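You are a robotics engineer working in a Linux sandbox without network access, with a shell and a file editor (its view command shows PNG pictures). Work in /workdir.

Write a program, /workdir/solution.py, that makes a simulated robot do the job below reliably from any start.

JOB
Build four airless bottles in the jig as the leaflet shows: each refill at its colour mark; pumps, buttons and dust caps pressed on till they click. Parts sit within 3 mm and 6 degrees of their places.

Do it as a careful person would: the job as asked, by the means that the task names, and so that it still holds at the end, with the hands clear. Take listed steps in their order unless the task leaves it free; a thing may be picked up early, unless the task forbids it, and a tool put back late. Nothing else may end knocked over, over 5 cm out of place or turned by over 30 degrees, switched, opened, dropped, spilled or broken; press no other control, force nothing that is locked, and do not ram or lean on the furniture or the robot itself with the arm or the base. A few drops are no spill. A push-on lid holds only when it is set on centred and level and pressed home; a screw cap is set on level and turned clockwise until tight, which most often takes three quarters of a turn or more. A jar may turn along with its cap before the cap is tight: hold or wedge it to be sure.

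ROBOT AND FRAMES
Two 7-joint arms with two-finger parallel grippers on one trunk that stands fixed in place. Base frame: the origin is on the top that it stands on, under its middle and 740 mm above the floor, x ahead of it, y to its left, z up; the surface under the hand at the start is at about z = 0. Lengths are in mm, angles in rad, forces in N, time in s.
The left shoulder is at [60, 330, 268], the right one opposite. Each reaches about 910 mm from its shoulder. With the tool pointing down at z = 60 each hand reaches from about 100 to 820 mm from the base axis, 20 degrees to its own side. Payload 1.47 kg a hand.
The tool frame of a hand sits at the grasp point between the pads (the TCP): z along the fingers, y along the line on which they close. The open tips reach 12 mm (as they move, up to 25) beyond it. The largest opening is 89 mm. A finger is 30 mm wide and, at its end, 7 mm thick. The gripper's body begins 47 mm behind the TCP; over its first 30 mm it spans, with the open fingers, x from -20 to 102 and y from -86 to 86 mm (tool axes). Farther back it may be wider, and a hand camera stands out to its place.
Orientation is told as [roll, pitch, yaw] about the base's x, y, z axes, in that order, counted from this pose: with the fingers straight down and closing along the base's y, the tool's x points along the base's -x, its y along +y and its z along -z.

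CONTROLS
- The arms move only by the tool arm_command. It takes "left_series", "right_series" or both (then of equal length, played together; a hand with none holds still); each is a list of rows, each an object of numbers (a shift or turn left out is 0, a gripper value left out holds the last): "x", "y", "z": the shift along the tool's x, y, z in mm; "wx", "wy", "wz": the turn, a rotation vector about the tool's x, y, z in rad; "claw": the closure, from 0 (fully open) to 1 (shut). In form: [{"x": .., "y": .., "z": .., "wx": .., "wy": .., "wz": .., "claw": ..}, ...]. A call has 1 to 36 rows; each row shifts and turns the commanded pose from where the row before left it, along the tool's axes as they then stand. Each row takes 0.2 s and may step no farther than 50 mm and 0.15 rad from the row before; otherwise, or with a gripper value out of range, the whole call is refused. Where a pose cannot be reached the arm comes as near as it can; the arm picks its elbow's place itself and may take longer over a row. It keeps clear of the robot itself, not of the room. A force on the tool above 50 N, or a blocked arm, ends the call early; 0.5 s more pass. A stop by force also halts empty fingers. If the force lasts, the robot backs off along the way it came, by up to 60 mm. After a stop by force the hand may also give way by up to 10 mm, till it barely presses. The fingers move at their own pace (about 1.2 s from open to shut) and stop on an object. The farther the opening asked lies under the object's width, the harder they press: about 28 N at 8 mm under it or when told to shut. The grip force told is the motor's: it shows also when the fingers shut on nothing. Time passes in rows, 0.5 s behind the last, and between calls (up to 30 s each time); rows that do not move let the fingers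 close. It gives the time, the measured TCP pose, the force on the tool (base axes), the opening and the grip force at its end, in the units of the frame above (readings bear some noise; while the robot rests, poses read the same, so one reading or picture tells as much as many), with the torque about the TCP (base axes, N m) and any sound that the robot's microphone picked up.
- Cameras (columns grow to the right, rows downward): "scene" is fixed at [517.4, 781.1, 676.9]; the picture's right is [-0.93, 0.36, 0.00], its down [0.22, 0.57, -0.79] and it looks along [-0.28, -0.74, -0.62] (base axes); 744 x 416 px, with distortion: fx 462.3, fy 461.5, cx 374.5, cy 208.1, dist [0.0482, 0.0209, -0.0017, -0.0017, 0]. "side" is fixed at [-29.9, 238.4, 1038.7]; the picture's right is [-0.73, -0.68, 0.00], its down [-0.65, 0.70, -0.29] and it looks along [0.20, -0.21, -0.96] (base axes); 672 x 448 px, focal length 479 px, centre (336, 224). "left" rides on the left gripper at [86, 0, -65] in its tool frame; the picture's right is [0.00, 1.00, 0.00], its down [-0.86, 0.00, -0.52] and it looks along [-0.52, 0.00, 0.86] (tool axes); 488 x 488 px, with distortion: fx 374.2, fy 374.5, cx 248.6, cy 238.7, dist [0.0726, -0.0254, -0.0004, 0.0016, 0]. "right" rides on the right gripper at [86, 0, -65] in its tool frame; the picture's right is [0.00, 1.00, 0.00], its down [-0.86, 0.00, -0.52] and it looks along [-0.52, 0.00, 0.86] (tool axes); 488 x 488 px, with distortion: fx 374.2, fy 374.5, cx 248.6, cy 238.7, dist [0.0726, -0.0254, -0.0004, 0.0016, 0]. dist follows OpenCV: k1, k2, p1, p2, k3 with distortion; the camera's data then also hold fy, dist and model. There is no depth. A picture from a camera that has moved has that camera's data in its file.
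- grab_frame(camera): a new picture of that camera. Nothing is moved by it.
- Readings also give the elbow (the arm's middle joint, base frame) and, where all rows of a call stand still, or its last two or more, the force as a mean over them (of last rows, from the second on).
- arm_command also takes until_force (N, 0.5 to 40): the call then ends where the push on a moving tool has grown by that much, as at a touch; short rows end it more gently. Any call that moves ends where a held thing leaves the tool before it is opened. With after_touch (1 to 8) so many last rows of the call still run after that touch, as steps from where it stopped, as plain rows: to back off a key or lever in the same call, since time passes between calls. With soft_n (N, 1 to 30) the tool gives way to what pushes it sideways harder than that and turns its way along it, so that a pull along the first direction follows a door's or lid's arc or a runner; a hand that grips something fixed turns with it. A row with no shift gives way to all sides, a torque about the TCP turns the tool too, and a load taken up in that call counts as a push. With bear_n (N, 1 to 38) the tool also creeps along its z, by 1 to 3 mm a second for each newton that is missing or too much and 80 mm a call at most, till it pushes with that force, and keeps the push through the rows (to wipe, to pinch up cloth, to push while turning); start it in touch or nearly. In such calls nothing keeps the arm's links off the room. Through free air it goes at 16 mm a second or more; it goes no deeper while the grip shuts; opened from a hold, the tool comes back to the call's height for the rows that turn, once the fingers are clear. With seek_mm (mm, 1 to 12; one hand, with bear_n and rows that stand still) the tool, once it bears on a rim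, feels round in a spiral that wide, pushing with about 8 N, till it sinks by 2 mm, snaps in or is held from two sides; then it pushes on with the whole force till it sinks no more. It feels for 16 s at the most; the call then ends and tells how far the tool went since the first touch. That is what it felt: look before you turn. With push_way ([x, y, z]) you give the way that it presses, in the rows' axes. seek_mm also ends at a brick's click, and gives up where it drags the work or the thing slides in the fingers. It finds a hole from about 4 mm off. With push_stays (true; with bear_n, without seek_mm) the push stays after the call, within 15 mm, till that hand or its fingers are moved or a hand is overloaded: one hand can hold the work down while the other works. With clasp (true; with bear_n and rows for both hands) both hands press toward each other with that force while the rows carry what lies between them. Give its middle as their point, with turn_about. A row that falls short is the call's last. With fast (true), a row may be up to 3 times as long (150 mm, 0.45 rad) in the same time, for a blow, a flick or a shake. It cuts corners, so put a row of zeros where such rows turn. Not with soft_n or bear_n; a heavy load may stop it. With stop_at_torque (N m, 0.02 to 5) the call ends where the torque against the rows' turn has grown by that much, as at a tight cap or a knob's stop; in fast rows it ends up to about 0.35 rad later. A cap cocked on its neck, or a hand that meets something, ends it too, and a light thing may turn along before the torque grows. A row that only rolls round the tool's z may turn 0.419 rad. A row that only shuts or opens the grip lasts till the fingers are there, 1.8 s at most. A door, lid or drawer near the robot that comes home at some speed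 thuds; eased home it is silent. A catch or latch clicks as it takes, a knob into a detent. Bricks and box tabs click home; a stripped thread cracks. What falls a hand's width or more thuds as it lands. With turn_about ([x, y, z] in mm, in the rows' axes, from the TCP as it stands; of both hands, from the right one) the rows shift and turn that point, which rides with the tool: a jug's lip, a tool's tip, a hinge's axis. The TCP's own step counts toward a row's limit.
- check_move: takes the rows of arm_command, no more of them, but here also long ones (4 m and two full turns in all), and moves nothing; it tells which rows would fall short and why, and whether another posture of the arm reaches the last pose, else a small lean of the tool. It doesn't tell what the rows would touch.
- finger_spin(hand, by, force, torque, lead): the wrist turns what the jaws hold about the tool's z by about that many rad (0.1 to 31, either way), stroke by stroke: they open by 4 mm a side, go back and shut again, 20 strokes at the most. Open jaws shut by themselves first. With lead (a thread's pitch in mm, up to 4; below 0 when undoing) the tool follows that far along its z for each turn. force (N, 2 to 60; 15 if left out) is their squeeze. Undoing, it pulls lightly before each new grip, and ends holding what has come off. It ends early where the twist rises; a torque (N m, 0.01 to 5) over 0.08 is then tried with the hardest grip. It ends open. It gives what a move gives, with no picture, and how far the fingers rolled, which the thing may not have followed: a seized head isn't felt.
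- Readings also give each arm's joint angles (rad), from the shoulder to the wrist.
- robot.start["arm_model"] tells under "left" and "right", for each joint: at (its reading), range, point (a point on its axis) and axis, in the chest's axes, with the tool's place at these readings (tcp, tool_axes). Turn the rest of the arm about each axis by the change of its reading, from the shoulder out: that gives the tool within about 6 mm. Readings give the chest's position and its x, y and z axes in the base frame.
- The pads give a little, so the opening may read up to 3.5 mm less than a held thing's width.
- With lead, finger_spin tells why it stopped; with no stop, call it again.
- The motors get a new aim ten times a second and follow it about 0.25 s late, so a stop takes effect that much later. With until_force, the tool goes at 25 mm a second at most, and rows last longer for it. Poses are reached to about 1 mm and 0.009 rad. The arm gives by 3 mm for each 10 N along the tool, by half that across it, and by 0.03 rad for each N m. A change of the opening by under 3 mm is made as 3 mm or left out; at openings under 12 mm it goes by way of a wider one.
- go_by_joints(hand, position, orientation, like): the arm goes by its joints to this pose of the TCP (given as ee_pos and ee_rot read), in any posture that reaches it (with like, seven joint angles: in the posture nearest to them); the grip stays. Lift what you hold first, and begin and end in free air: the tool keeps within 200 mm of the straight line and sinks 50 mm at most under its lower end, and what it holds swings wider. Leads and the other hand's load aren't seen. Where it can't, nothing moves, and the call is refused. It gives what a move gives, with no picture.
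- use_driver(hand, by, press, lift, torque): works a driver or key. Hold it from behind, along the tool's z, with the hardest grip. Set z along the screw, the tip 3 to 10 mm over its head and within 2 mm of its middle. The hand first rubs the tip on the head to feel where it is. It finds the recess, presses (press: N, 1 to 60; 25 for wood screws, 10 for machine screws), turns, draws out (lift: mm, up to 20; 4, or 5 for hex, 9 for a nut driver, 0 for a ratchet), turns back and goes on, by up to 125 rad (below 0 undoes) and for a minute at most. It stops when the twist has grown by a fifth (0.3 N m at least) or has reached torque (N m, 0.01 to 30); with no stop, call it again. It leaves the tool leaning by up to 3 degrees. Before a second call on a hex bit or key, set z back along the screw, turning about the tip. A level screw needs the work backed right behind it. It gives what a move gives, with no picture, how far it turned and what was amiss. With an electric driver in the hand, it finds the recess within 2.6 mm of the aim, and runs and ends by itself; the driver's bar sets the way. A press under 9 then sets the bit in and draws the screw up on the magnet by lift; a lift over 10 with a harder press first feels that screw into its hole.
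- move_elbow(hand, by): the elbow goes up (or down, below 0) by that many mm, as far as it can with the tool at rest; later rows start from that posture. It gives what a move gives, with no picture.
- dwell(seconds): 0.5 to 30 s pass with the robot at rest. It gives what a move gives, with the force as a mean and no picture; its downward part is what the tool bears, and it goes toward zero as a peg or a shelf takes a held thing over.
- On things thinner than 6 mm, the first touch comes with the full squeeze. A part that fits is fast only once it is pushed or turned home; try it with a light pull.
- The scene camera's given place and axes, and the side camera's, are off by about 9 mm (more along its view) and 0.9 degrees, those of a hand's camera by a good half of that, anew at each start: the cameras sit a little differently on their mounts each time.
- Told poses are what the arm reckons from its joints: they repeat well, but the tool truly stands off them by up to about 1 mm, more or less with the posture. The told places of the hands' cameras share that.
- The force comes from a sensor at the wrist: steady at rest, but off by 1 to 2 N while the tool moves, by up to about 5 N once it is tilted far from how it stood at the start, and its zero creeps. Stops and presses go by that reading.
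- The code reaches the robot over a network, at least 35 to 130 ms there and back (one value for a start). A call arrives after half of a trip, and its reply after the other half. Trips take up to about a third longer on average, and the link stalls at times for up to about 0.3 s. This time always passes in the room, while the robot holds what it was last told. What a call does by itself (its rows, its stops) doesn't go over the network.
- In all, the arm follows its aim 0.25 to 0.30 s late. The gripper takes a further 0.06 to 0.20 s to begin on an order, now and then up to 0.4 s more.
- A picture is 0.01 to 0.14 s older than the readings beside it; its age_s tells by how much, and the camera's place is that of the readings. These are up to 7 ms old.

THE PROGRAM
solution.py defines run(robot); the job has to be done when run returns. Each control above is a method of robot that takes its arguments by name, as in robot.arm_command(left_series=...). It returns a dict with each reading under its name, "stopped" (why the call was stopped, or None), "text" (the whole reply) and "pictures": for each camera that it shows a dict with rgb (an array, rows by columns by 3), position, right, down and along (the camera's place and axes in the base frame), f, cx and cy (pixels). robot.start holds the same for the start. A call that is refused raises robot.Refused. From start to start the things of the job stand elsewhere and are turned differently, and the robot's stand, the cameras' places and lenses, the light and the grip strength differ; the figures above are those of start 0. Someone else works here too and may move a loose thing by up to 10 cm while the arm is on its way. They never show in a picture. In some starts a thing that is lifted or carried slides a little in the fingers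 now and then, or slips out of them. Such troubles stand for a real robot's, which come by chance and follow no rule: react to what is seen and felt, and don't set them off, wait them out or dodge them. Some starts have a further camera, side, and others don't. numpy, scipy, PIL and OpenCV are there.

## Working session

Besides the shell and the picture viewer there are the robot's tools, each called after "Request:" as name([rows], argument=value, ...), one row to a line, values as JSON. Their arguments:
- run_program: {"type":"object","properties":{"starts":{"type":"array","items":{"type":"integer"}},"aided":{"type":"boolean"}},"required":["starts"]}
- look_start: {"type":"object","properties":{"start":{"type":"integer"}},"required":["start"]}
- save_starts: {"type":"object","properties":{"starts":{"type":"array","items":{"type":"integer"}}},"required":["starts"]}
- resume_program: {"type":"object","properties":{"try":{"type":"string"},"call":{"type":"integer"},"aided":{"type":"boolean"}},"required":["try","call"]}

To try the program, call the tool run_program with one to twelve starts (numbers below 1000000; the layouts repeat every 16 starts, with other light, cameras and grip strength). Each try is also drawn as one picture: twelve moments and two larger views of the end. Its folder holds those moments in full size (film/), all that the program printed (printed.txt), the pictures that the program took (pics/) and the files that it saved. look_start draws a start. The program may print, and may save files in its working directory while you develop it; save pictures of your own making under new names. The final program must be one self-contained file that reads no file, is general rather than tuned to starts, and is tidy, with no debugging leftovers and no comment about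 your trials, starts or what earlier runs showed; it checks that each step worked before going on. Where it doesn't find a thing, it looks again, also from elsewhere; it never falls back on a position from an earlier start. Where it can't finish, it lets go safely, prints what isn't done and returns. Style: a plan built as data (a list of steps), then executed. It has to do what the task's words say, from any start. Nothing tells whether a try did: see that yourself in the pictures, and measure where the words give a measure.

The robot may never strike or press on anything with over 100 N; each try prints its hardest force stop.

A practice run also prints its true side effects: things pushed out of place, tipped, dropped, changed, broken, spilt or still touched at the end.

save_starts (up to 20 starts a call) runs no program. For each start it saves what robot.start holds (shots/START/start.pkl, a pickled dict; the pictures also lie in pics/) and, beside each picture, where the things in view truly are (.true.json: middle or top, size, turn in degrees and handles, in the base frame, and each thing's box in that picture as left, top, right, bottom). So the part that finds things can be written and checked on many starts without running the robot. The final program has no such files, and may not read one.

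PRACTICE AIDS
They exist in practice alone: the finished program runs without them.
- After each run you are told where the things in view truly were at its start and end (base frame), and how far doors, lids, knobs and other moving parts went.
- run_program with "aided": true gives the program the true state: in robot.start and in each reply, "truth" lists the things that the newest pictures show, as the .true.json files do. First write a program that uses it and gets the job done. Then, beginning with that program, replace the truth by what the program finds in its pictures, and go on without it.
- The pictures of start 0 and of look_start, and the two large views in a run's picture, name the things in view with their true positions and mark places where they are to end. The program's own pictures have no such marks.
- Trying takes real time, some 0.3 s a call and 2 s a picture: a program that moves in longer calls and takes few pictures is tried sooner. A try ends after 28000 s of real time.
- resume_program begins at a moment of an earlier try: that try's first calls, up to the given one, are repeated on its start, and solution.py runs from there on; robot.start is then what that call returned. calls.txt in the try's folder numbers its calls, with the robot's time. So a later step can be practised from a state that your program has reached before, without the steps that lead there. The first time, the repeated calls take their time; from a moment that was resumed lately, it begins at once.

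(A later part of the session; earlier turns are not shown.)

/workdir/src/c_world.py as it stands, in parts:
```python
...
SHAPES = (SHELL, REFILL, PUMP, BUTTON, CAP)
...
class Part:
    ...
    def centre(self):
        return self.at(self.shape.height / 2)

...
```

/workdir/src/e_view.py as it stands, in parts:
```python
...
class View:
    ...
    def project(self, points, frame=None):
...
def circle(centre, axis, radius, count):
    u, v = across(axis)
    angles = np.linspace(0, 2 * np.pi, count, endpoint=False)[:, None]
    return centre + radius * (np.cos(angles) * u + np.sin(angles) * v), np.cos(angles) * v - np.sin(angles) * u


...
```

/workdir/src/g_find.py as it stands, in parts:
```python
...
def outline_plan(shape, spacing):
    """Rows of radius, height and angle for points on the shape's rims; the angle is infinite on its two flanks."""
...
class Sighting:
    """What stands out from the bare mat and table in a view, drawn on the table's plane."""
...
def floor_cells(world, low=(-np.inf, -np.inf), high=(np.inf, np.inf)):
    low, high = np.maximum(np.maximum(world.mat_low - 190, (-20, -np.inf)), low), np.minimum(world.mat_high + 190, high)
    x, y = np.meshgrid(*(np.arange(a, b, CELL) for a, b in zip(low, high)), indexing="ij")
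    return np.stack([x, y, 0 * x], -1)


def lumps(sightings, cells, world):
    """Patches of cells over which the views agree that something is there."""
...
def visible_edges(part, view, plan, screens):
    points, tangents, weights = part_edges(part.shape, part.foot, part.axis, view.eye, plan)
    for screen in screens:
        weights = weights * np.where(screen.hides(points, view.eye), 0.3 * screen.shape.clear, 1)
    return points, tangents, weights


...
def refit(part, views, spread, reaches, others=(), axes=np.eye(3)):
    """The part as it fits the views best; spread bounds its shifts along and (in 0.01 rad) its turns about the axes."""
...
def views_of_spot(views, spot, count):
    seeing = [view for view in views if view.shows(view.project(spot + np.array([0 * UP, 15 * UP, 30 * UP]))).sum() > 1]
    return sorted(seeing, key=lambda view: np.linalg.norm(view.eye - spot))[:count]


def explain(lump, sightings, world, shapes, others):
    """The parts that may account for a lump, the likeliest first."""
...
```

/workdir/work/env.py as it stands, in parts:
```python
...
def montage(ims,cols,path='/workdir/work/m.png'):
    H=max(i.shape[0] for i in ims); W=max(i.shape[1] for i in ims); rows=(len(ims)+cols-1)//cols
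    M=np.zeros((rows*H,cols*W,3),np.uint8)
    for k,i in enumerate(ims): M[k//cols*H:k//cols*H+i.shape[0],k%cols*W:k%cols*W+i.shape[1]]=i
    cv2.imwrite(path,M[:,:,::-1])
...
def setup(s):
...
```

```bash
cd /workdir && cat >> work/env.py <<'E'
def crop(v,parts,c,half=45,size=240,draw=True,gamma=0.7):
    px=v.project(np.array(c,float)); h=half*v.focal[0]/np.linalg.norm(v.eye-c); k=size/(2*h)
    M=np.array([[k,0,size/2-k*px[0]],[0,k,size/2-k*px[1]]]); im=cv2.warpAffine((255*(v.rgb/255.)**gamma).astype(np.uint8),M,(size,size),flags=cv2.INTER_CUBIC)
    for p,col in zip(parts if draw else [],[(255,0,0),(0,255,255),(255,255,0),(255,0,255)]*9):
        pts,t,w=visible_edges(p,v,outline_plan(p.shape,3),[])
        for q in v.project(pts[w>.15])@M[:,:2].T+M[:,2]: cv2.circle(im,(int(round(q[0])),int(round(q[1]))),0,col,1)
    return im
E
python3 - <<'E' | grep -v leaflet | sed 's/np.float64//g'
exec(open('work/env.py').read())
ims=[]
for s,c in ((9,(135,233,16)),(9,(169,50,21)),(8,(105,-49,16)),(11,(168,197,37)),(3,(538,-196,16)),(15,(385,35,47)),(1,(391,58,28))):
    W,arms,V=setup(s); cells=floor_cells(W); S=[Sighting(v,W,cells) for v in V]; L=lumps(S,cells,W); l=min(L,key=lambda l:np.linalg.norm(l.mean(0)[:2]-c[:2]))
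    o=explain(l,S,W,SHAPES,[]); print(s,[(p.shape.name,p.centre.round(),p.axis.round(1),round(p.score,2),round(refit(p,views_of_spot(V,p.centre,5),[.01]*6,(1,)).score,2)) for p in o[:3]])
    r=[crop(v,o[:1],c,half=50,size=220) for v in views_of_spot(V,np.array(c,float),5)]
    ims+=r+[np.zeros((9,9,3),np.uint8)]*(5-len(r))
montage(ims,5)
E
```

```text
9 [('shell', array([132., 234.,  16.]), array([1. , 0.1, 0. ]), (0.3), (0.34)), ('shell', array([132., 229.,  16.]), array([1. , 0.2, 0. ]), (0.25), (0.29)), ('button', array([156., 242.,   8.]), array([0., 0., 1.]), (0.24), (0.26))]
9 [('pump', array([168.,  51.,  22.]), array([-0.3, -0. ,  0.9]), (0.28), (0.28)), ('shell', array([161.,  51.,  40.]), array([-0.3, -0. ,  0.9]), (0.26), (0.34)), ('dust cap', array([171.,  54.,  25.]), array([1. , 0.3, 0. ]), (0.24), (0.24))]
8 [('dust cap', array([105., -48.,  16.]), array([ 1., -0.,  0.]), (0.34), (0.33)), ('dust cap', array([111., -48.,  16.]), array([1., 0., 0.]), (0.26), (0.23)), ('dust cap', array([106., -46.,  16.]), array([0., 0., 1.]), (0.24), (0.24))]
11 [('shell', array([168., 198.,  37.]), array([0., 0., 1.]), (0.34), (0.51)), ('dust cap', array([174., 201.,  16.]), array([0., 1., 0.]), (0.24), (0.24)), ('shell', array([174., 194.,  47.]), array([0., 0., 1.]), (0.22), (0.23))]
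3 [('dust cap', array([ 529., -195.,   16.]), array([ 1., -0.,  0.]), (0.31), (0.39)), ('dust cap', array([ 540., -195.,   16.]), array([ 1., -0.,  0.]), (0.3), (0.26)), ('pump', array([ 540., -190.,   18.]), array([ 0.,  0., -1.]), (0.22), (0.22))]
15 [('dust cap', array([384.,  36.,  26.]), array([0., 0., 1.]), (0.46), (0.46)), ('shell', array([386.,  36.,  47.]), array([0., 0., 1.]), (0.44), (0.44)), ('dust cap', array([384.,  36.,  26.]), array([0.3, 1. , 0. ]), (0.29), (0.29))]
1 [('pump', array([388.,  54.,  28.]), array([0., 0., 1.]), (0.49), (0.46)), ('button', array([390.,  63.,  21.]), array([-0.8,  0.6,  0. ]), (0.44), (0.43)), ('button', array([388.,  52.,  18.]), array([0., 0., 1.]), (0.4), (0.43))]
```

View /workdir/work/m.png

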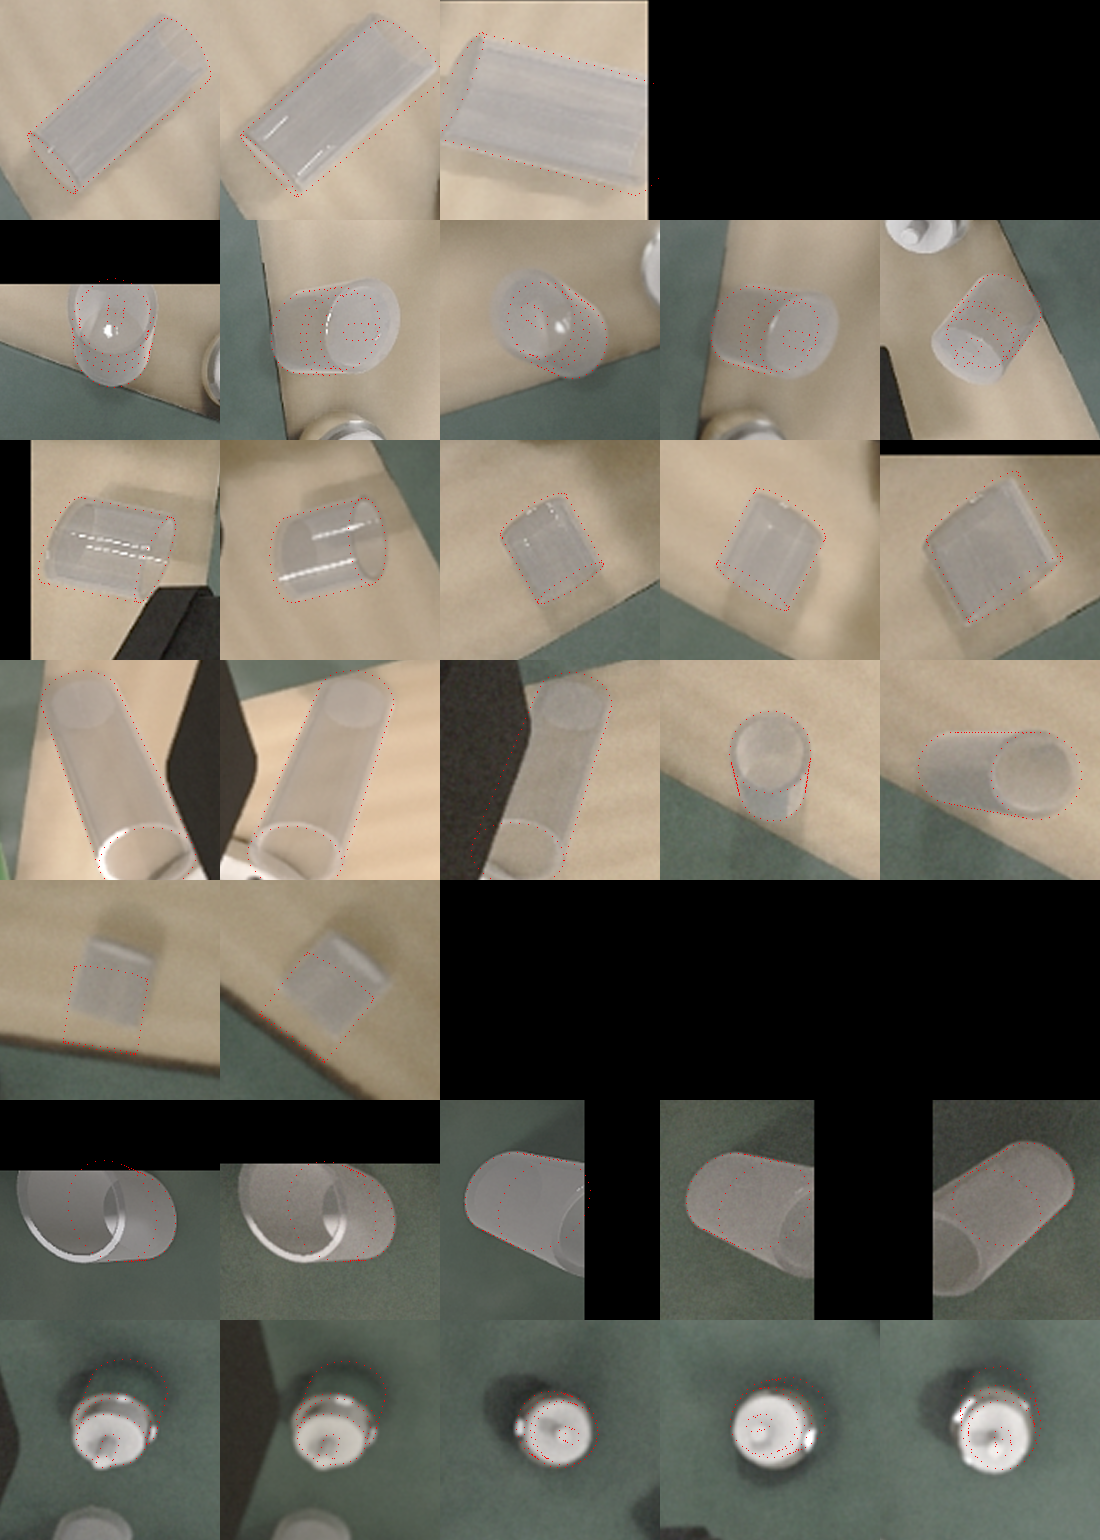

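```bash
cd /workdir && python3 - <<'E' | grep -v leaflet
exec(open('work/env.py').read())
for s in range(0,14,2):
    W,arms,V=setup(s); o=[]
    for v in (V[0],V[-5]):
        g=cv2.Sobel(v.shades,cv2.CV_32F,1,0)/8; m=v.clear>0
        o.append((np.median(abs(g[m]),0)*1.48,np.median(v.level[m]).round()))
    print(s,*o[0],*o[1])
E
```

```text
0 [0.61 0.17 0.17] 110.0 [0.65 0.22 0.21] 80.0
2 [1.04 0.35 0.35] 126.0 [0.68 0.2  0.18] 72.0
4 [0.88 0.28 0.28] 118.0 [0.85 0.31 0.31] 83.0
6 [0.56 0.18 0.18] 108.0 [0.56 0.17 0.16] 70.0
8 [0.78 0.21 0.21] 132.0 [0.81 0.29 0.27] 78.0
10 [1.07 0.37 0.36] 122.0 [0.68 0.21 0.19] 71.0
12 [1.04 0.37 0.38] 107.0 [1.1  0.41 0.39] 71.0
```

```bash
cd /workdir && ls -la . src work && wc -l src/*.py
```

```text
.:
total 80
drwxr-xr-x  8 agent agent  4096 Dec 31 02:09 .
drwxr-xr-x 22 root  root   4096 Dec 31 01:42 ..
drwxr-xr-x  2 agent agent  4096 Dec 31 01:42 pics
drwxr-xr-x 26 agent agent  4096 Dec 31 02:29 runs
drwxr-xr-x 18 agent agent  4096 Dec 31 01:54 shots
-rw-r--r--  1 agent agent 40159 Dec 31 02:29 solution.py
drwxr-xr-x  2 agent agent  4096 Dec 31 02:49 src
drwxr-xr-x  3 agent agent  4096 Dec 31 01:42 start0
drwxr-xr-x  2 agent agent  4096 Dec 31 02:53 work

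src:
total 76
drwxr-xr-x 2 agent agent  4096 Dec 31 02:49 .
drwxr-xr-x 8 agent agent  4096 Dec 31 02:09 ..
-rw-r--r-- 1 agent agent  2448 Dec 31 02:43 a_head.py
-rw-r--r-- 1 agent agent  7721 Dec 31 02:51 b_kin.py
-rw-r--r-- 1 agent agent  6091 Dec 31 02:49 c_world.py
-rw-r--r-- 1 agent agent  9497 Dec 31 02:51 d_arm.py
-rw-r--r-- 1 agent agent 10441 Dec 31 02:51 e_view.py
-rw-r--r-- 1 agent agent  5195 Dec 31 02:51 f_room.py
-rw-r--r-- 1 agent agent 13578 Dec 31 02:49 g_find.py

work:
total 9788
drwxr-xr-x 2 agent agent    4096 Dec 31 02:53 .
drwxr-xr-x 8 agent agent    4096 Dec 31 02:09 ..
-rw-r--r-- 1 agent agent    1193 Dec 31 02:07 c1.py
-rw-r--r-- 1 agent agent    1085 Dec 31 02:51 cache0.pkl
-rw-r--r-- 1 agent agent    1085 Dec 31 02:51 cache1.pkl
-rw-r--r-- 1 agent agent    1085 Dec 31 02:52 cache10.pkl
-rw-r--r-- 1 agent agent    1085 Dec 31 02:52 cache11.pkl
-rw-r--r-- 1 agent agent    1085 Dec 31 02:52 cache12.pkl
-rw-r--r-- 1 agent agent    1085 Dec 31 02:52 cache13.pkl
-rw-r--r-- 1 agent agent    1085 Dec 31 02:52 cache15.pkl
-rw-r--r-- 1 agent agent    1085 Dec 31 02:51 cache2.pkl
-rw-r--r-- 1 agent agent    1085 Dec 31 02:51 cache3.pkl
-rw-r--r-- 1 agent agent    1085 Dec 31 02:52 cache4.pkl
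-rw-r--r-- 1 agent agent    1085 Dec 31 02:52 cache5.pkl
-rw-r--r-- 1 agent agent    1085 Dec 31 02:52 cache6.pkl
-rw-r--r-- 1 agent agent    1085 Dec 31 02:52 cache7.pkl
-rw-r--r-- 1 agent agent    1085 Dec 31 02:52 cache8.pkl
-rw-r--r-- 1 agent agent    1085 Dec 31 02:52 cache9.pkl
-rw-r--r-- 1 agent agent    1248 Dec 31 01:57 cam.py
-rw-r--r-- 1 agent agent    2425 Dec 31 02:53 env.py
-rw-r--r-- 1 agent agent    1317 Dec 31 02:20 exp1.py
-rw-r--r-- 1 agent agent    3362 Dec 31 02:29 exp1b.py
-rw-r--r-- 1 agent agent    1135 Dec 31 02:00 g1.py
-rw-r--r-- 1 agent agent     708 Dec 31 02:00 g2.py
-rw-r--r-- 1 agent agent     561 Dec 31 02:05 g3.py
-rw-r--r-- 1 agent agent     559 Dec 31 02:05 g4.py
-rw-r--r-- 1 agent agent    1681 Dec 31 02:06 j1.py
-rw-r--r-- 1 agent agent    1424 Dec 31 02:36 j2.py
-rw-r--r-- 1 agent agent     529 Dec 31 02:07 k1.py
-rw-r--r-- 1 agent agent     649 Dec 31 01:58 kin.py
-rw-r--r-- 1 agent agent     801 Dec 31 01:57 kin0.py
-rw-r--r-- 1 agent agent    2492 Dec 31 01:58 lib0.py
-rw-r--r-- 1 agent agent 1406080 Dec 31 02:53 m.png
-rw-r--r-- 1 agent agent 1456097 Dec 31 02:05 m2.png
-rw-r--r-- 1 agent agent     598 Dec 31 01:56 mont.py
-rw-r--r-- 1 agent agent     961 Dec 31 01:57 o1.py
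-rw-r--r-- 1 agent agent    1512 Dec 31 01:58 ov.py
-rw-r--r-- 1 agent agent     341 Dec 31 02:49 par.sh
-rw-r--r-- 1 agent agent    2820 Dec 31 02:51 parts0.pkl
-rw-r--r-- 1 agent agent    2820 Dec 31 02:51 parts1.pkl
-rw-r--r-- 1 agent agent    2820 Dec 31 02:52 parts10.pkl
-rw-r--r-- 1 agent agent    2687 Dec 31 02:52 parts11.pkl
-rw-r--r-- 1 agent agent    2820 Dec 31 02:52 parts12.pkl
-rw-r--r-- 1 agent agent    2820 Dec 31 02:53 parts13.pkl
-rw-r--r-- 1 agent agent    2820 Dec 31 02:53 parts15.pkl
-rw-r--r-- 1 agent agent    2820 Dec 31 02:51 parts2.pkl
-rw-r--r-- 1 agent agent    2687 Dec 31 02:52 parts3.pkl
-rw-r--r-- 1 agent agent    2820 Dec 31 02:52 parts4.pkl
-rw-r--r-- 1 agent agent    2820 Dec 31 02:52 parts5.pkl
-rw-r--r-- 1 agent agent    2820 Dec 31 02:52 parts6.pkl
-rw-r--r-- 1 agent agent    2820 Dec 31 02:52 parts7.pkl
-rw-r--r-- 1 agent agent    2687 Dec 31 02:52 parts8.pkl
-rw-r--r-- 1 agent agent    2554 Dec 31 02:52 parts9.pkl
-rw-r--r-- 1 agent agent 1766029 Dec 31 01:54 scene0.png
-rw-r--r-- 1 agent agent 1691017 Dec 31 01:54 scene1.png
-rw-r--r-- 1 agent agent 1718472 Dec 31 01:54 scene2.png
-rw-r--r-- 1 agent agent 1731120 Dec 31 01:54 scene3.png
-rw-r--r-- 1 agent agent    2390 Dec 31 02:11 survey.py
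-rw-r--r-- 1 agent agent     814 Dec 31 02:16 t_cal.py
-rw-r--r-- 1 agent agent    1878 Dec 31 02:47 t_edge.py
-rw-r--r-- 1 agent agent    1311 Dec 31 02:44 t_find.py
-rw-r--r-- 1 agent agent     660 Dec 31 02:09 t_kin.py
-rw-r--r-- 1 agent agent    2309 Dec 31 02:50 t_kinerr.py
-rw-r--r-- 1 agent agent     443 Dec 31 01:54 truthsum.py
-rw-r--r-- 1 agent agent     413 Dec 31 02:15 v1.py
   85 src/a_head.py
  144 src/b_kin.py
  147 src/c_world.py
  180 src/d_arm.py
  194 src/e_view.py
  105 src/f_room.py
  243 src/g_find.py
 1098 total
```

```bash
cd /workdir && cat src/a_head.py src/b_kin.py src/c_world.py
```

```text
"""Build four airless bottles in the jig, in the leaflet's order.

The hand cameras are calibrated on the jig and find the loose parts from above. The plan is a list
of steps, one for each part; a step finds the part again, stands it up if need be, carries it to its
bottle, seats it and checks the result. Lengths are in mm, angles in rad, forces in N, and poses
are 4 x 4 matrices in the base frame.
"""
import itertools
import math
from dataclasses import dataclass, field
from functools import cached_property

import cv2
import numpy as np
from scipy import ndimage, optimize
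from scipy.spatial.transform import Rotation

HANDS = ("left", "right")
EX, EY, UP = np.eye(3)


class Trouble(Exception):
    """Something did not work out; the step may be tried again."""


# ------------------------------------------------------------------------------------ geometry

def unit(v):
    v = np.asarray(v, float)
    return v / np.maximum(np.linalg.norm(v, axis=-1, keepdims=True), 1e-12)


def turn(rotvec):
    return Rotation.from_rotvec(rotvec).as_matrix()


def rotvec(matrix):
    return Rotation.from_matrix(matrix).as_rotvec()


def pose(axes=np.eye(3), origin=(0, 0, 0)):
    out = np.eye(4)
    out[:3, :3], out[:3, 3] = axes, origin
    return out


def moved(frame, shift):
    return pose(frame[:3, :3], frame[:3, 3] + shift)


def place(frame, points):
    return np.asarray(points, float) @ frame[:3, :3].T + frame[:3, 3]


def inverse(frame):
    return pose(frame[:3, :3].T, -frame[:3, :3].T @ frame[:3, 3])


def between(a, b, share):
    """The pose that lies this share of the way from a to b."""
    return pose(a[:3, :3] @ turn(share * rotvec(a[:3, :3].T @ b[:3, :3])), a[:3, 3] + share * (b[:3, 3] - a[:3, 3]))


def angle(a, b):
    return math.acos(np.clip(unit(a) @ unit(b), -1, 1))


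def swing(a, b):
    """The smallest rotation that takes direction a to direction b."""
    axis = np.cross(a, b)
    return turn(angle(a, b) * unit(axis if np.linalg.norm(axis) > 1e-9 else across(a)[0]))


def across(axis):
    """Two unit vectors at right angles to the axis and to each other."""
    u = unit(np.cross(axis, EX if abs(axis[0]) < 0.8 else EY))
    return u, np.cross(axis, u)


FINGERS_DOWN = np.diag([-1.0, 1.0, -1.0])


def tool_axes(yaw, tilt=0.0):
    """Fingers down, turned by yaw, then tilted about the closing line (above 0 lifts the camera's side)."""
    return turn(yaw * UP) @ turn(tilt * EY) @ FINGERS_DOWN


# ---------------------------------------------------------------------------------- the arms' shape
# All of it is given for the right arm, stretched upward on its foot. The left arm is its mirror image.

FOOT = np.array([60.0, -330.0, 0.0])
JOINT_POINTS = np.array([[0, 0, 268], [0, 0, 268], [0, 0, 561], [52.5, 0, 561], [-25, 0, 903.5], [-25, 0, 903.5], [-101, 0, 1000.5]])
TOOL_AT_ZERO = pose(np.diag([-1.0, -1.0, 1.0]), [-101, 0, 1150.4])
JOINT_LOW = np.array([-3.054, -2.024, -3.054, -0.052, -3.054, -1.658, -3.054])
JOINT_HIGH = np.array([3.054, 2.059, 3.054, 3.159, 3.054, 3.106, 3.054])
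JOINT_MARGIN = np.array([0.1, 0.1, 0.1, 0.04, 0.1, 0.1, 0.12])
MIRROR = {"right": np.eye(4), "left": np.diag([1.0, -1.0, 1.0, 1.0])}
CAMERA_MOUNT = pose(np.array([[0, 1, 0], [-0.8562, 0, -0.5166], [-0.5166, 0, 0.8562]]).T, [86.3, 0, -64.2])

# Capsules round the links: link, one end, other end, radius.
LINK_CAPSULES = [
    (0, (0, 0, 0), (0, 0, 150), 50), (1, (0, 0, 200), (0, 0, 268), 54),
    (2, (0, 68, 268), (0, 68, 365), 54), (2, (0, 0, 375), (0, 0, 375), 50),
    (3, (0, 0, 440), (5, 0, 500), 46), (3, (52, 32, 561), (52, -40, 561), 52),
    (4, (52, -78, 561), (-20, -68, 648), 50), (4, (-25, -10, 655), (-25, 0, 755), 46),
    (5, (-25, -25, 800), (-25, -52, 903), 42), (6, (-25, 22, 903), (-101, 0, 913), 46),
    (6, (-62, 0, 950), (-62, 0, 950), 38), (6, (-101, 0, 950), (-101, 0, 985), 44)]


def link_balls():
    balls = []
    for link, a, b, radius in LINK_CAPSULES:
        count = 1 + math.ceil(np.linalg.norm(np.subtract(b, a)) / 45)
        balls += [(link, *centre, radius) for centre in np.linspace(a, b, count)]
    balls = np.array(balls)
    return balls[:, 0].astype(int), balls[:, 1:4], balls[:, 4]


BALL_LINK, BALL_CENTRE, BALL_RADIUS = link_balls()


def tip_reach(opening):
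    """How far the fingertips stand beyond the TCP at this opening."""
    return float(np.interp(opening, [0, 15, 35, 50, 62, 75, 89], [24.2, 25, 24.7, 23.2, 21, 17.5, 12]))


def gripper_balls(opening):
    """Balls (x, y, z, radius) in the tool frame that cover the gripper and its camera."""
    tip, half = tip_reach(opening), opening / 2
    knuckle_y = np.interp(opening, [0, 35, 45, 89], [46, 61, 66, 78])
    knuckle_z = np.interp(opening, [0, 35, 45, 89], [-44, -47, -51, -68])
    side = [(x, half + 3.5, tip - back, 4) for x in (-11.5, -4, 4, 11.5) for back in (3.7, 10)]
    side += [(x, half + 6.8, tip - back, 7.5) for x in (-8, 0, 8) for back in (19, 32)]
    side += [(0, half + 11, tip - 44, 12), (0, (half + 11 + knuckle_y) / 2, (tip - 44 + knuckle_z) / 2, 12), (0, knuckle_y, knuckle_z, 13)]
    side += [(x, y, -58, 14) for x in (-11, 11) for y in (14, 42)]
    side += [(0, 29, -80, 31), (0, 22, -115, 37), (-47, 8, -93, 17), (-47, 8, -111, 17)]
    middle = [(96, 0, -84, 24), (66, 0, -106, 13), (48, 0, -118, 13)]
    return np.array(side + [(x, -y, z, r) for x, y, z, r in side] + middle, float)


def axis_turns(index, angles):
    """Rotation matrices about z (even joints) or y (odd joints)."""
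    cos, sin = np.cos(angles), np.sin(angles)
    out = np.tile(np.eye(3), (len(angles), 1, 1))
    i, j = (0, 1) if index % 2 == 0 else (2, 0)
    out[:, i, i], out[:, j, j], out[:, j, i], out[:, i, j] = cos, cos, sin, -sin
    return out


def link_frames(hand, postures):
    """For each posture, the motions of the foot and the seven links away from the stretched pose."""
    postures = np.atleast_2d(postures)
    frames = np.empty((len(postures), 8, 4, 4))
    frames[:, 0] = MIRROR[hand] @ pose(origin=FOOT)
    for i, point in enumerate(JOINT_POINTS):
        joint = np.tile(np.eye(4), (len(postures), 1, 1))
        joint[:, :3, :3] = axis_turns(i, postures[:, i])
        joint[:, :3, 3] = point - joint[:, :3, :3] @ point
        frames[:, i + 1] = frames[:, i] @ joint
    return frames


def tool_poses(hand, frames):
    return frames[:, 7] @ TOOL_AT_ZERO @ MIRROR[hand]


def tool_pose(hand, posture):
    return tool_poses(hand, link_frames(hand, posture))[0]


def tool_error(hand, joints, slack):
    """Where the tool truly stands in its told frame when the joints are off their readings by slack."""
    told, true = tool_poses(hand, link_frames(hand, [joints, joints + slack]))
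    return inverse(told) @ true


def postures_for(hand, target):
    """Postures within the joint limits that reach the target, one set for each angle of the last joint."""
    last = pose(origin=-FOOT) @ MIRROR[hand] @ target @ MIRROR[hand] @ inverse(TOOL_AT_ZERO)
    q7 = np.tile(np.arange(-2.92, 2.93, 0.04), 2)
    wrist_axes = last[:3, :3] @ axis_turns(6, -q7)
    reach = place(last, JOINT_POINTS[6]) - wrist_axes @ (JOINT_POINTS[6] - JOINT_POINTS[5]) - JOINT_POINTS[0]
    upper, fore = JOINT_POINTS[3] - JOINT_POINTS[0], JOINT_POINTS[5] - JOINT_POINTS[3]
    bend = ((reach ** 2).sum(1) - upper @ upper - fore @ fore) / (2 * np.linalg.norm(upper) * np.linalg.norm(fore))
    q4 = angle(upper, fore) + np.arccos(np.clip(bend, -1, 1))
    elbow = axis_turns(3, q4)
    line, line_now, hinge = unit(upper + elbow @ fore), unit(reach), wrist_axes[:, :, 1]
    along = (elbow[:, :, 2] * line).sum(1)
    aside = elbow[:, :, 2] - along[:, None] * line
    hinge_along = (hinge * line_now).sum(1)
    hinge_aside = hinge - hinge_along[:, None] * line_now
    cos = -along * hinge_along / np.maximum(np.linalg.norm(aside, axis=1) * np.linalg.norm(hinge_aside, axis=1), 1e-9)
    sin = np.sqrt(np.clip(1 - cos ** 2, 0, 1)) * np.repeat([1, -1], len(q7) // 2)
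    aside_now = cos[:, None] * unit(hinge_aside) + sin[:, None] * np.cross(line_now, unit(hinge_aside))
    arm = np.stack([line_now, aside_now, np.cross(line_now, aside_now)], 2) @ np.stack([line, unit(aside), np.cross(line, unit(aside))], 1)
    wrist = (arm @ elbow).transpose(0, 2, 1) @ wrist_axes
    found = np.column_stack([
        np.arctan2(arm[:, 1, 2], arm[:, 0, 2]), np.arccos(np.clip(arm[:, 2, 2], -1, 1)), np.arctan2(arm[:, 2, 1], -arm[:, 2, 0]),
        q4, np.arctan2(-wrist[:, 0, 1], wrist[:, 1, 1]), np.arctan2(-wrist[:, 2, 0], wrist[:, 2, 2]), q7])
    found = found[(bend < 0.985) & (bend > -1) & (abs(cos) <= 1)]
    flipped = found * [1, -1, 1, 1, 1, 1, 1] - np.pi * np.sign(found) * [1, 0, 1, 0, 0, 0, 0]
    found = np.vstack([found, flipped])
    return found[within_limits(found)]


def within_limits(postures, share=1.0):
    return ((postures > JOINT_LOW + share * JOINT_MARGIN) & (postures < JOINT_HIGH - share * JOINT_MARGIN)).all(-1)


def follow(hand, posture, target):
    """The postures passed when the tool goes straight to the target with least joint motion; None if it can't."""
    start = tool_pose(hand, posture)
    length = np.linalg.norm(target[:3, 3] - start[:3, 3]) + 200 * np.linalg.norm(rotvec(start[:3, :3].T @ target[:3, :3]))
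    count, path = max(1, math.ceil(length / 12)), [np.array(posture, float)]
    handed = np.linalg.det(MIRROR[hand])
    for i in range(1, count + 1):
        aim, q = between(start, target, i / count), path[-1]
        for _ in range(2):
            frames = link_frames(hand, q)
            now = tool_poses(hand, frames)[0]
            axes = handed * np.array([frames[0, j, :3, 2 - j % 2] for j in range(7)])
            points = np.array([place(frames[0, j], JOINT_POINTS[j]) for j in range(7)])
            jacobian = np.vstack([np.cross(axes, now[:3, 3] - points).T, 200 * axes.T])
            error = np.r_[aim[:3, 3] - now[:3, 3], 200 * rotvec(aim[:3, :3] @ now[:3, :3].T)]
            q = q + jacobian.T @ np.linalg.solve(jacobian @ jacobian.T + 4 * np.eye(6), error)
        if np.linalg.norm(error) > 4 or not within_limits(q, 0.3) or abs(q - path[-1]).max() > 0.3:
            return None
        path.append(q)


# ------------------------------------------------------------------------------ parts and workplace

@dataclass(frozen=True)
class Shape:
    """A round part. Heights count from its lower end as it stands in the bottle."""
    name: str
    bands: tuple        # radius, lower and upper height of each cylinder that it is made of
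    seat: float         # how far its lower end lies above the jig's top in the finished bottle
    clear: bool = False

    @property
    def radius(self):
        return self.bands[0][0]

    @property
    def height(self):
        return self.bands[-1][2]


SHELL = Shape("shell", ((16.2, 0, 74),), -20, clear=True)
REFILL = Shape("refill", ((13, 0, 70), (8, 70, 80)), -16)
PUMP = Shape("pump", ((16, 0, 18), (13.3, 18, 26), (3, 26, 36)), 54)
BUTTON = Shape("button", ((11.5, 0, 17),), 83)
CAP = Shape("dust cap", ((16.3, 0, 33),), 72, clear=True)
SHAPES = (SHELL, REFILL, PUMP, BUTTON, CAP)


@dataclass(eq=False)
class Part:
    shape: Shape
    foot: np.ndarray
    axis: np.ndarray
    colour: str = None
    score: float = 0.0

    def at(self, height):
        return self.foot + height * self.axis

    @property
    def centre(self):
        return self.at(self.shape.height / 2)

    def carried(self, motion):
        return Part(self.shape, place(motion, self.foot), motion[:3, :3] @ self.axis, self.colour, self.score)

    def gap(self, points):
        offset = points - self.foot
        along = offset @ self.axis
        aside = np.sqrt(np.maximum((offset ** 2).sum(-1) - along ** 2, 0))
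        return np.min([corner_gap(aside - r, np.maximum(low - along, along - high)) for r, low, high in self.shape.bands], 0)

    def hides(self, points, eye):
        return hidden(self.shape, self.foot, self.axis, points, eye)

    def balls(self):
        radius, height = self.shape.radius, self.shape.height
        return np.array([[*self.at(h), radius] for h in np.linspace(radius / 2, height - radius / 2, 2 + int(height // 20))])


def dot(a, b):
    return (a * b).sum(-1, keepdims=True)


def hidden(shape, foot, axis, points, eye):
    """Which of the points lie behind such a part, seen from the eye."""
    offset, way = points - foot, eye - points
    height, climb = dot(offset, axis), dot(way, axis) + 1e-9
    offset, way = offset - height * axis, way - climb * axis
    closest, out = -dot(offset, way) / (dot(way, way) + 1e-9), False
    for radius, low, high in shape.bands:
        ends = (low + 0.3 - height) / climb, (high - 0.3 - height) / climb
        first, last = np.maximum(np.minimum(*ends), 0), np.minimum(np.maximum(*ends), 1)
        passing = offset + np.minimum(np.maximum(closest, first), last) * way
        out = out | (last > first) & (dot(passing, passing) < (radius - 0.3) ** 2)
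    return out[..., 0]


def corner_gap(*overhangs):
    """Distance from a box-like body, given how far a point lies beyond each of its faces."""
    return np.sqrt(sum(np.maximum(o, 0) ** 2 for o in overhangs)) + np.minimum(np.max(overhangs, 0), 0)


def box_gap(points, frame, low, high):
    local = place(inverse(frame), points)
    return corner_gap(*np.moveaxis(np.maximum(np.subtract(low, local), local - high), -1, 0))


MAT_SIZE, MAT_TOP = np.array([320.0, 880.0]), 10.0
WALL_BEYOND_MAT = np.array([218.0, 205.0])
JIG_LOW, JIG_HIGH = np.array([-45.0, -126.0, -26.0]), np.array([31.2, 126.0, 0.0])
JIG_TOP = 36.0
LEAFLET_SIZE, LEAFLET_LEAN = np.array([420.0, 305.0]), 0.52


@dataclass
class World:
    mat_low: np.ndarray
    mat_high: np.ndarray
    jig: np.ndarray = None          # frame on its top, amid the holes; y runs along the row
    leaflet: np.ndarray = None      # frame on the table, amid its lower edge; y runs along that edge
    loose: list = field(default_factory=list)
    fitted: list = field(default_factory=list)

    def inside_mat(self, points):
        """How far the points lie within the mat's outline; below 0 outside it."""
        return np.minimum(points[..., :2] - self.mat_low, self.mat_high - points[..., :2]).min(-1)

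    def floor(self, points):
        return MAT_TOP * (self.inside_mat(points) > 0)

    def wall_gap(self, points):
        sides = np.maximum([-self.mat_low[1], self.mat_high[1] + 100] + WALL_BEYOND_MAT[1], 190 - FOOT[1])
        return np.min([self.mat_high[0] + WALL_BEYOND_MAT[0] - points[..., 0], points[..., 1] + sides[0], sides[1] - points[..., 1]], 0)

    def boxes(self):
        """The jig and the leaflet with its stand, each as a frame and two opposite corners."""
        out = [] if self.jig is None else [(self.jig, JIG_LOW, JIG_HIGH)]
        if self.leaflet is not None:
            half, sheet = LEAFLET_SIZE[0] / 2, self.leaflet @ pose(turn(LEAFLET_LEAN * EY))
            out += [(sheet, (-1, -half, 0), (5, half, LEAFLET_SIZE[1])), (self.leaflet, (0, -half, 0), (205, half, 4)),
                    (self.leaflet, (95, 30 - half, 0), (205, half - 30, 165))]
        return out

    def room_gap(self, points):
        """Distance to the table, the mat, the walls, the leaflet, the jig and the robot's trunk and feet."""
        x, y, z = np.moveaxis(points, -1, 0)
        gaps = [z, box_gap(points, np.eye(4), [*self.mat_low, -50], [*self.mat_high, MAT_TOP]), self.wall_gap(points),
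                corner_gap(np.hypot(x, y) - 50, z - 130), np.hypot(x + 20 + 0.2 * z, y) - 45,
                corner_gap(np.hypot(x - FOOT[0], abs(y) + FOOT[1]) - 64, z - 12)]
        if self.leaflet is None:
            gaps.append(corner_gap(0.85 * (self.mat_high[0] - x) + 0.52 * z - 20, z - 300))
        return np.min(gaps + [box_gap(points, *box) for box in self.boxes()], 0)

    def gap(self, points, ignore=()):
        out = self.room_gap(points)
        for part in self.loose + self.fitted:
            near = ((points - part.centre) ** 2).sum(-1) < 150 ** 2
            if part not in ignore and near.any():
                out[near] = np.minimum(out[near], part.gap(points[near]))
        return out


def ball_margin(radius):
    """The room that a ball of the robot needs round its middle."""
    return radius + np.clip(0.3 * radius, 1, 12)
```

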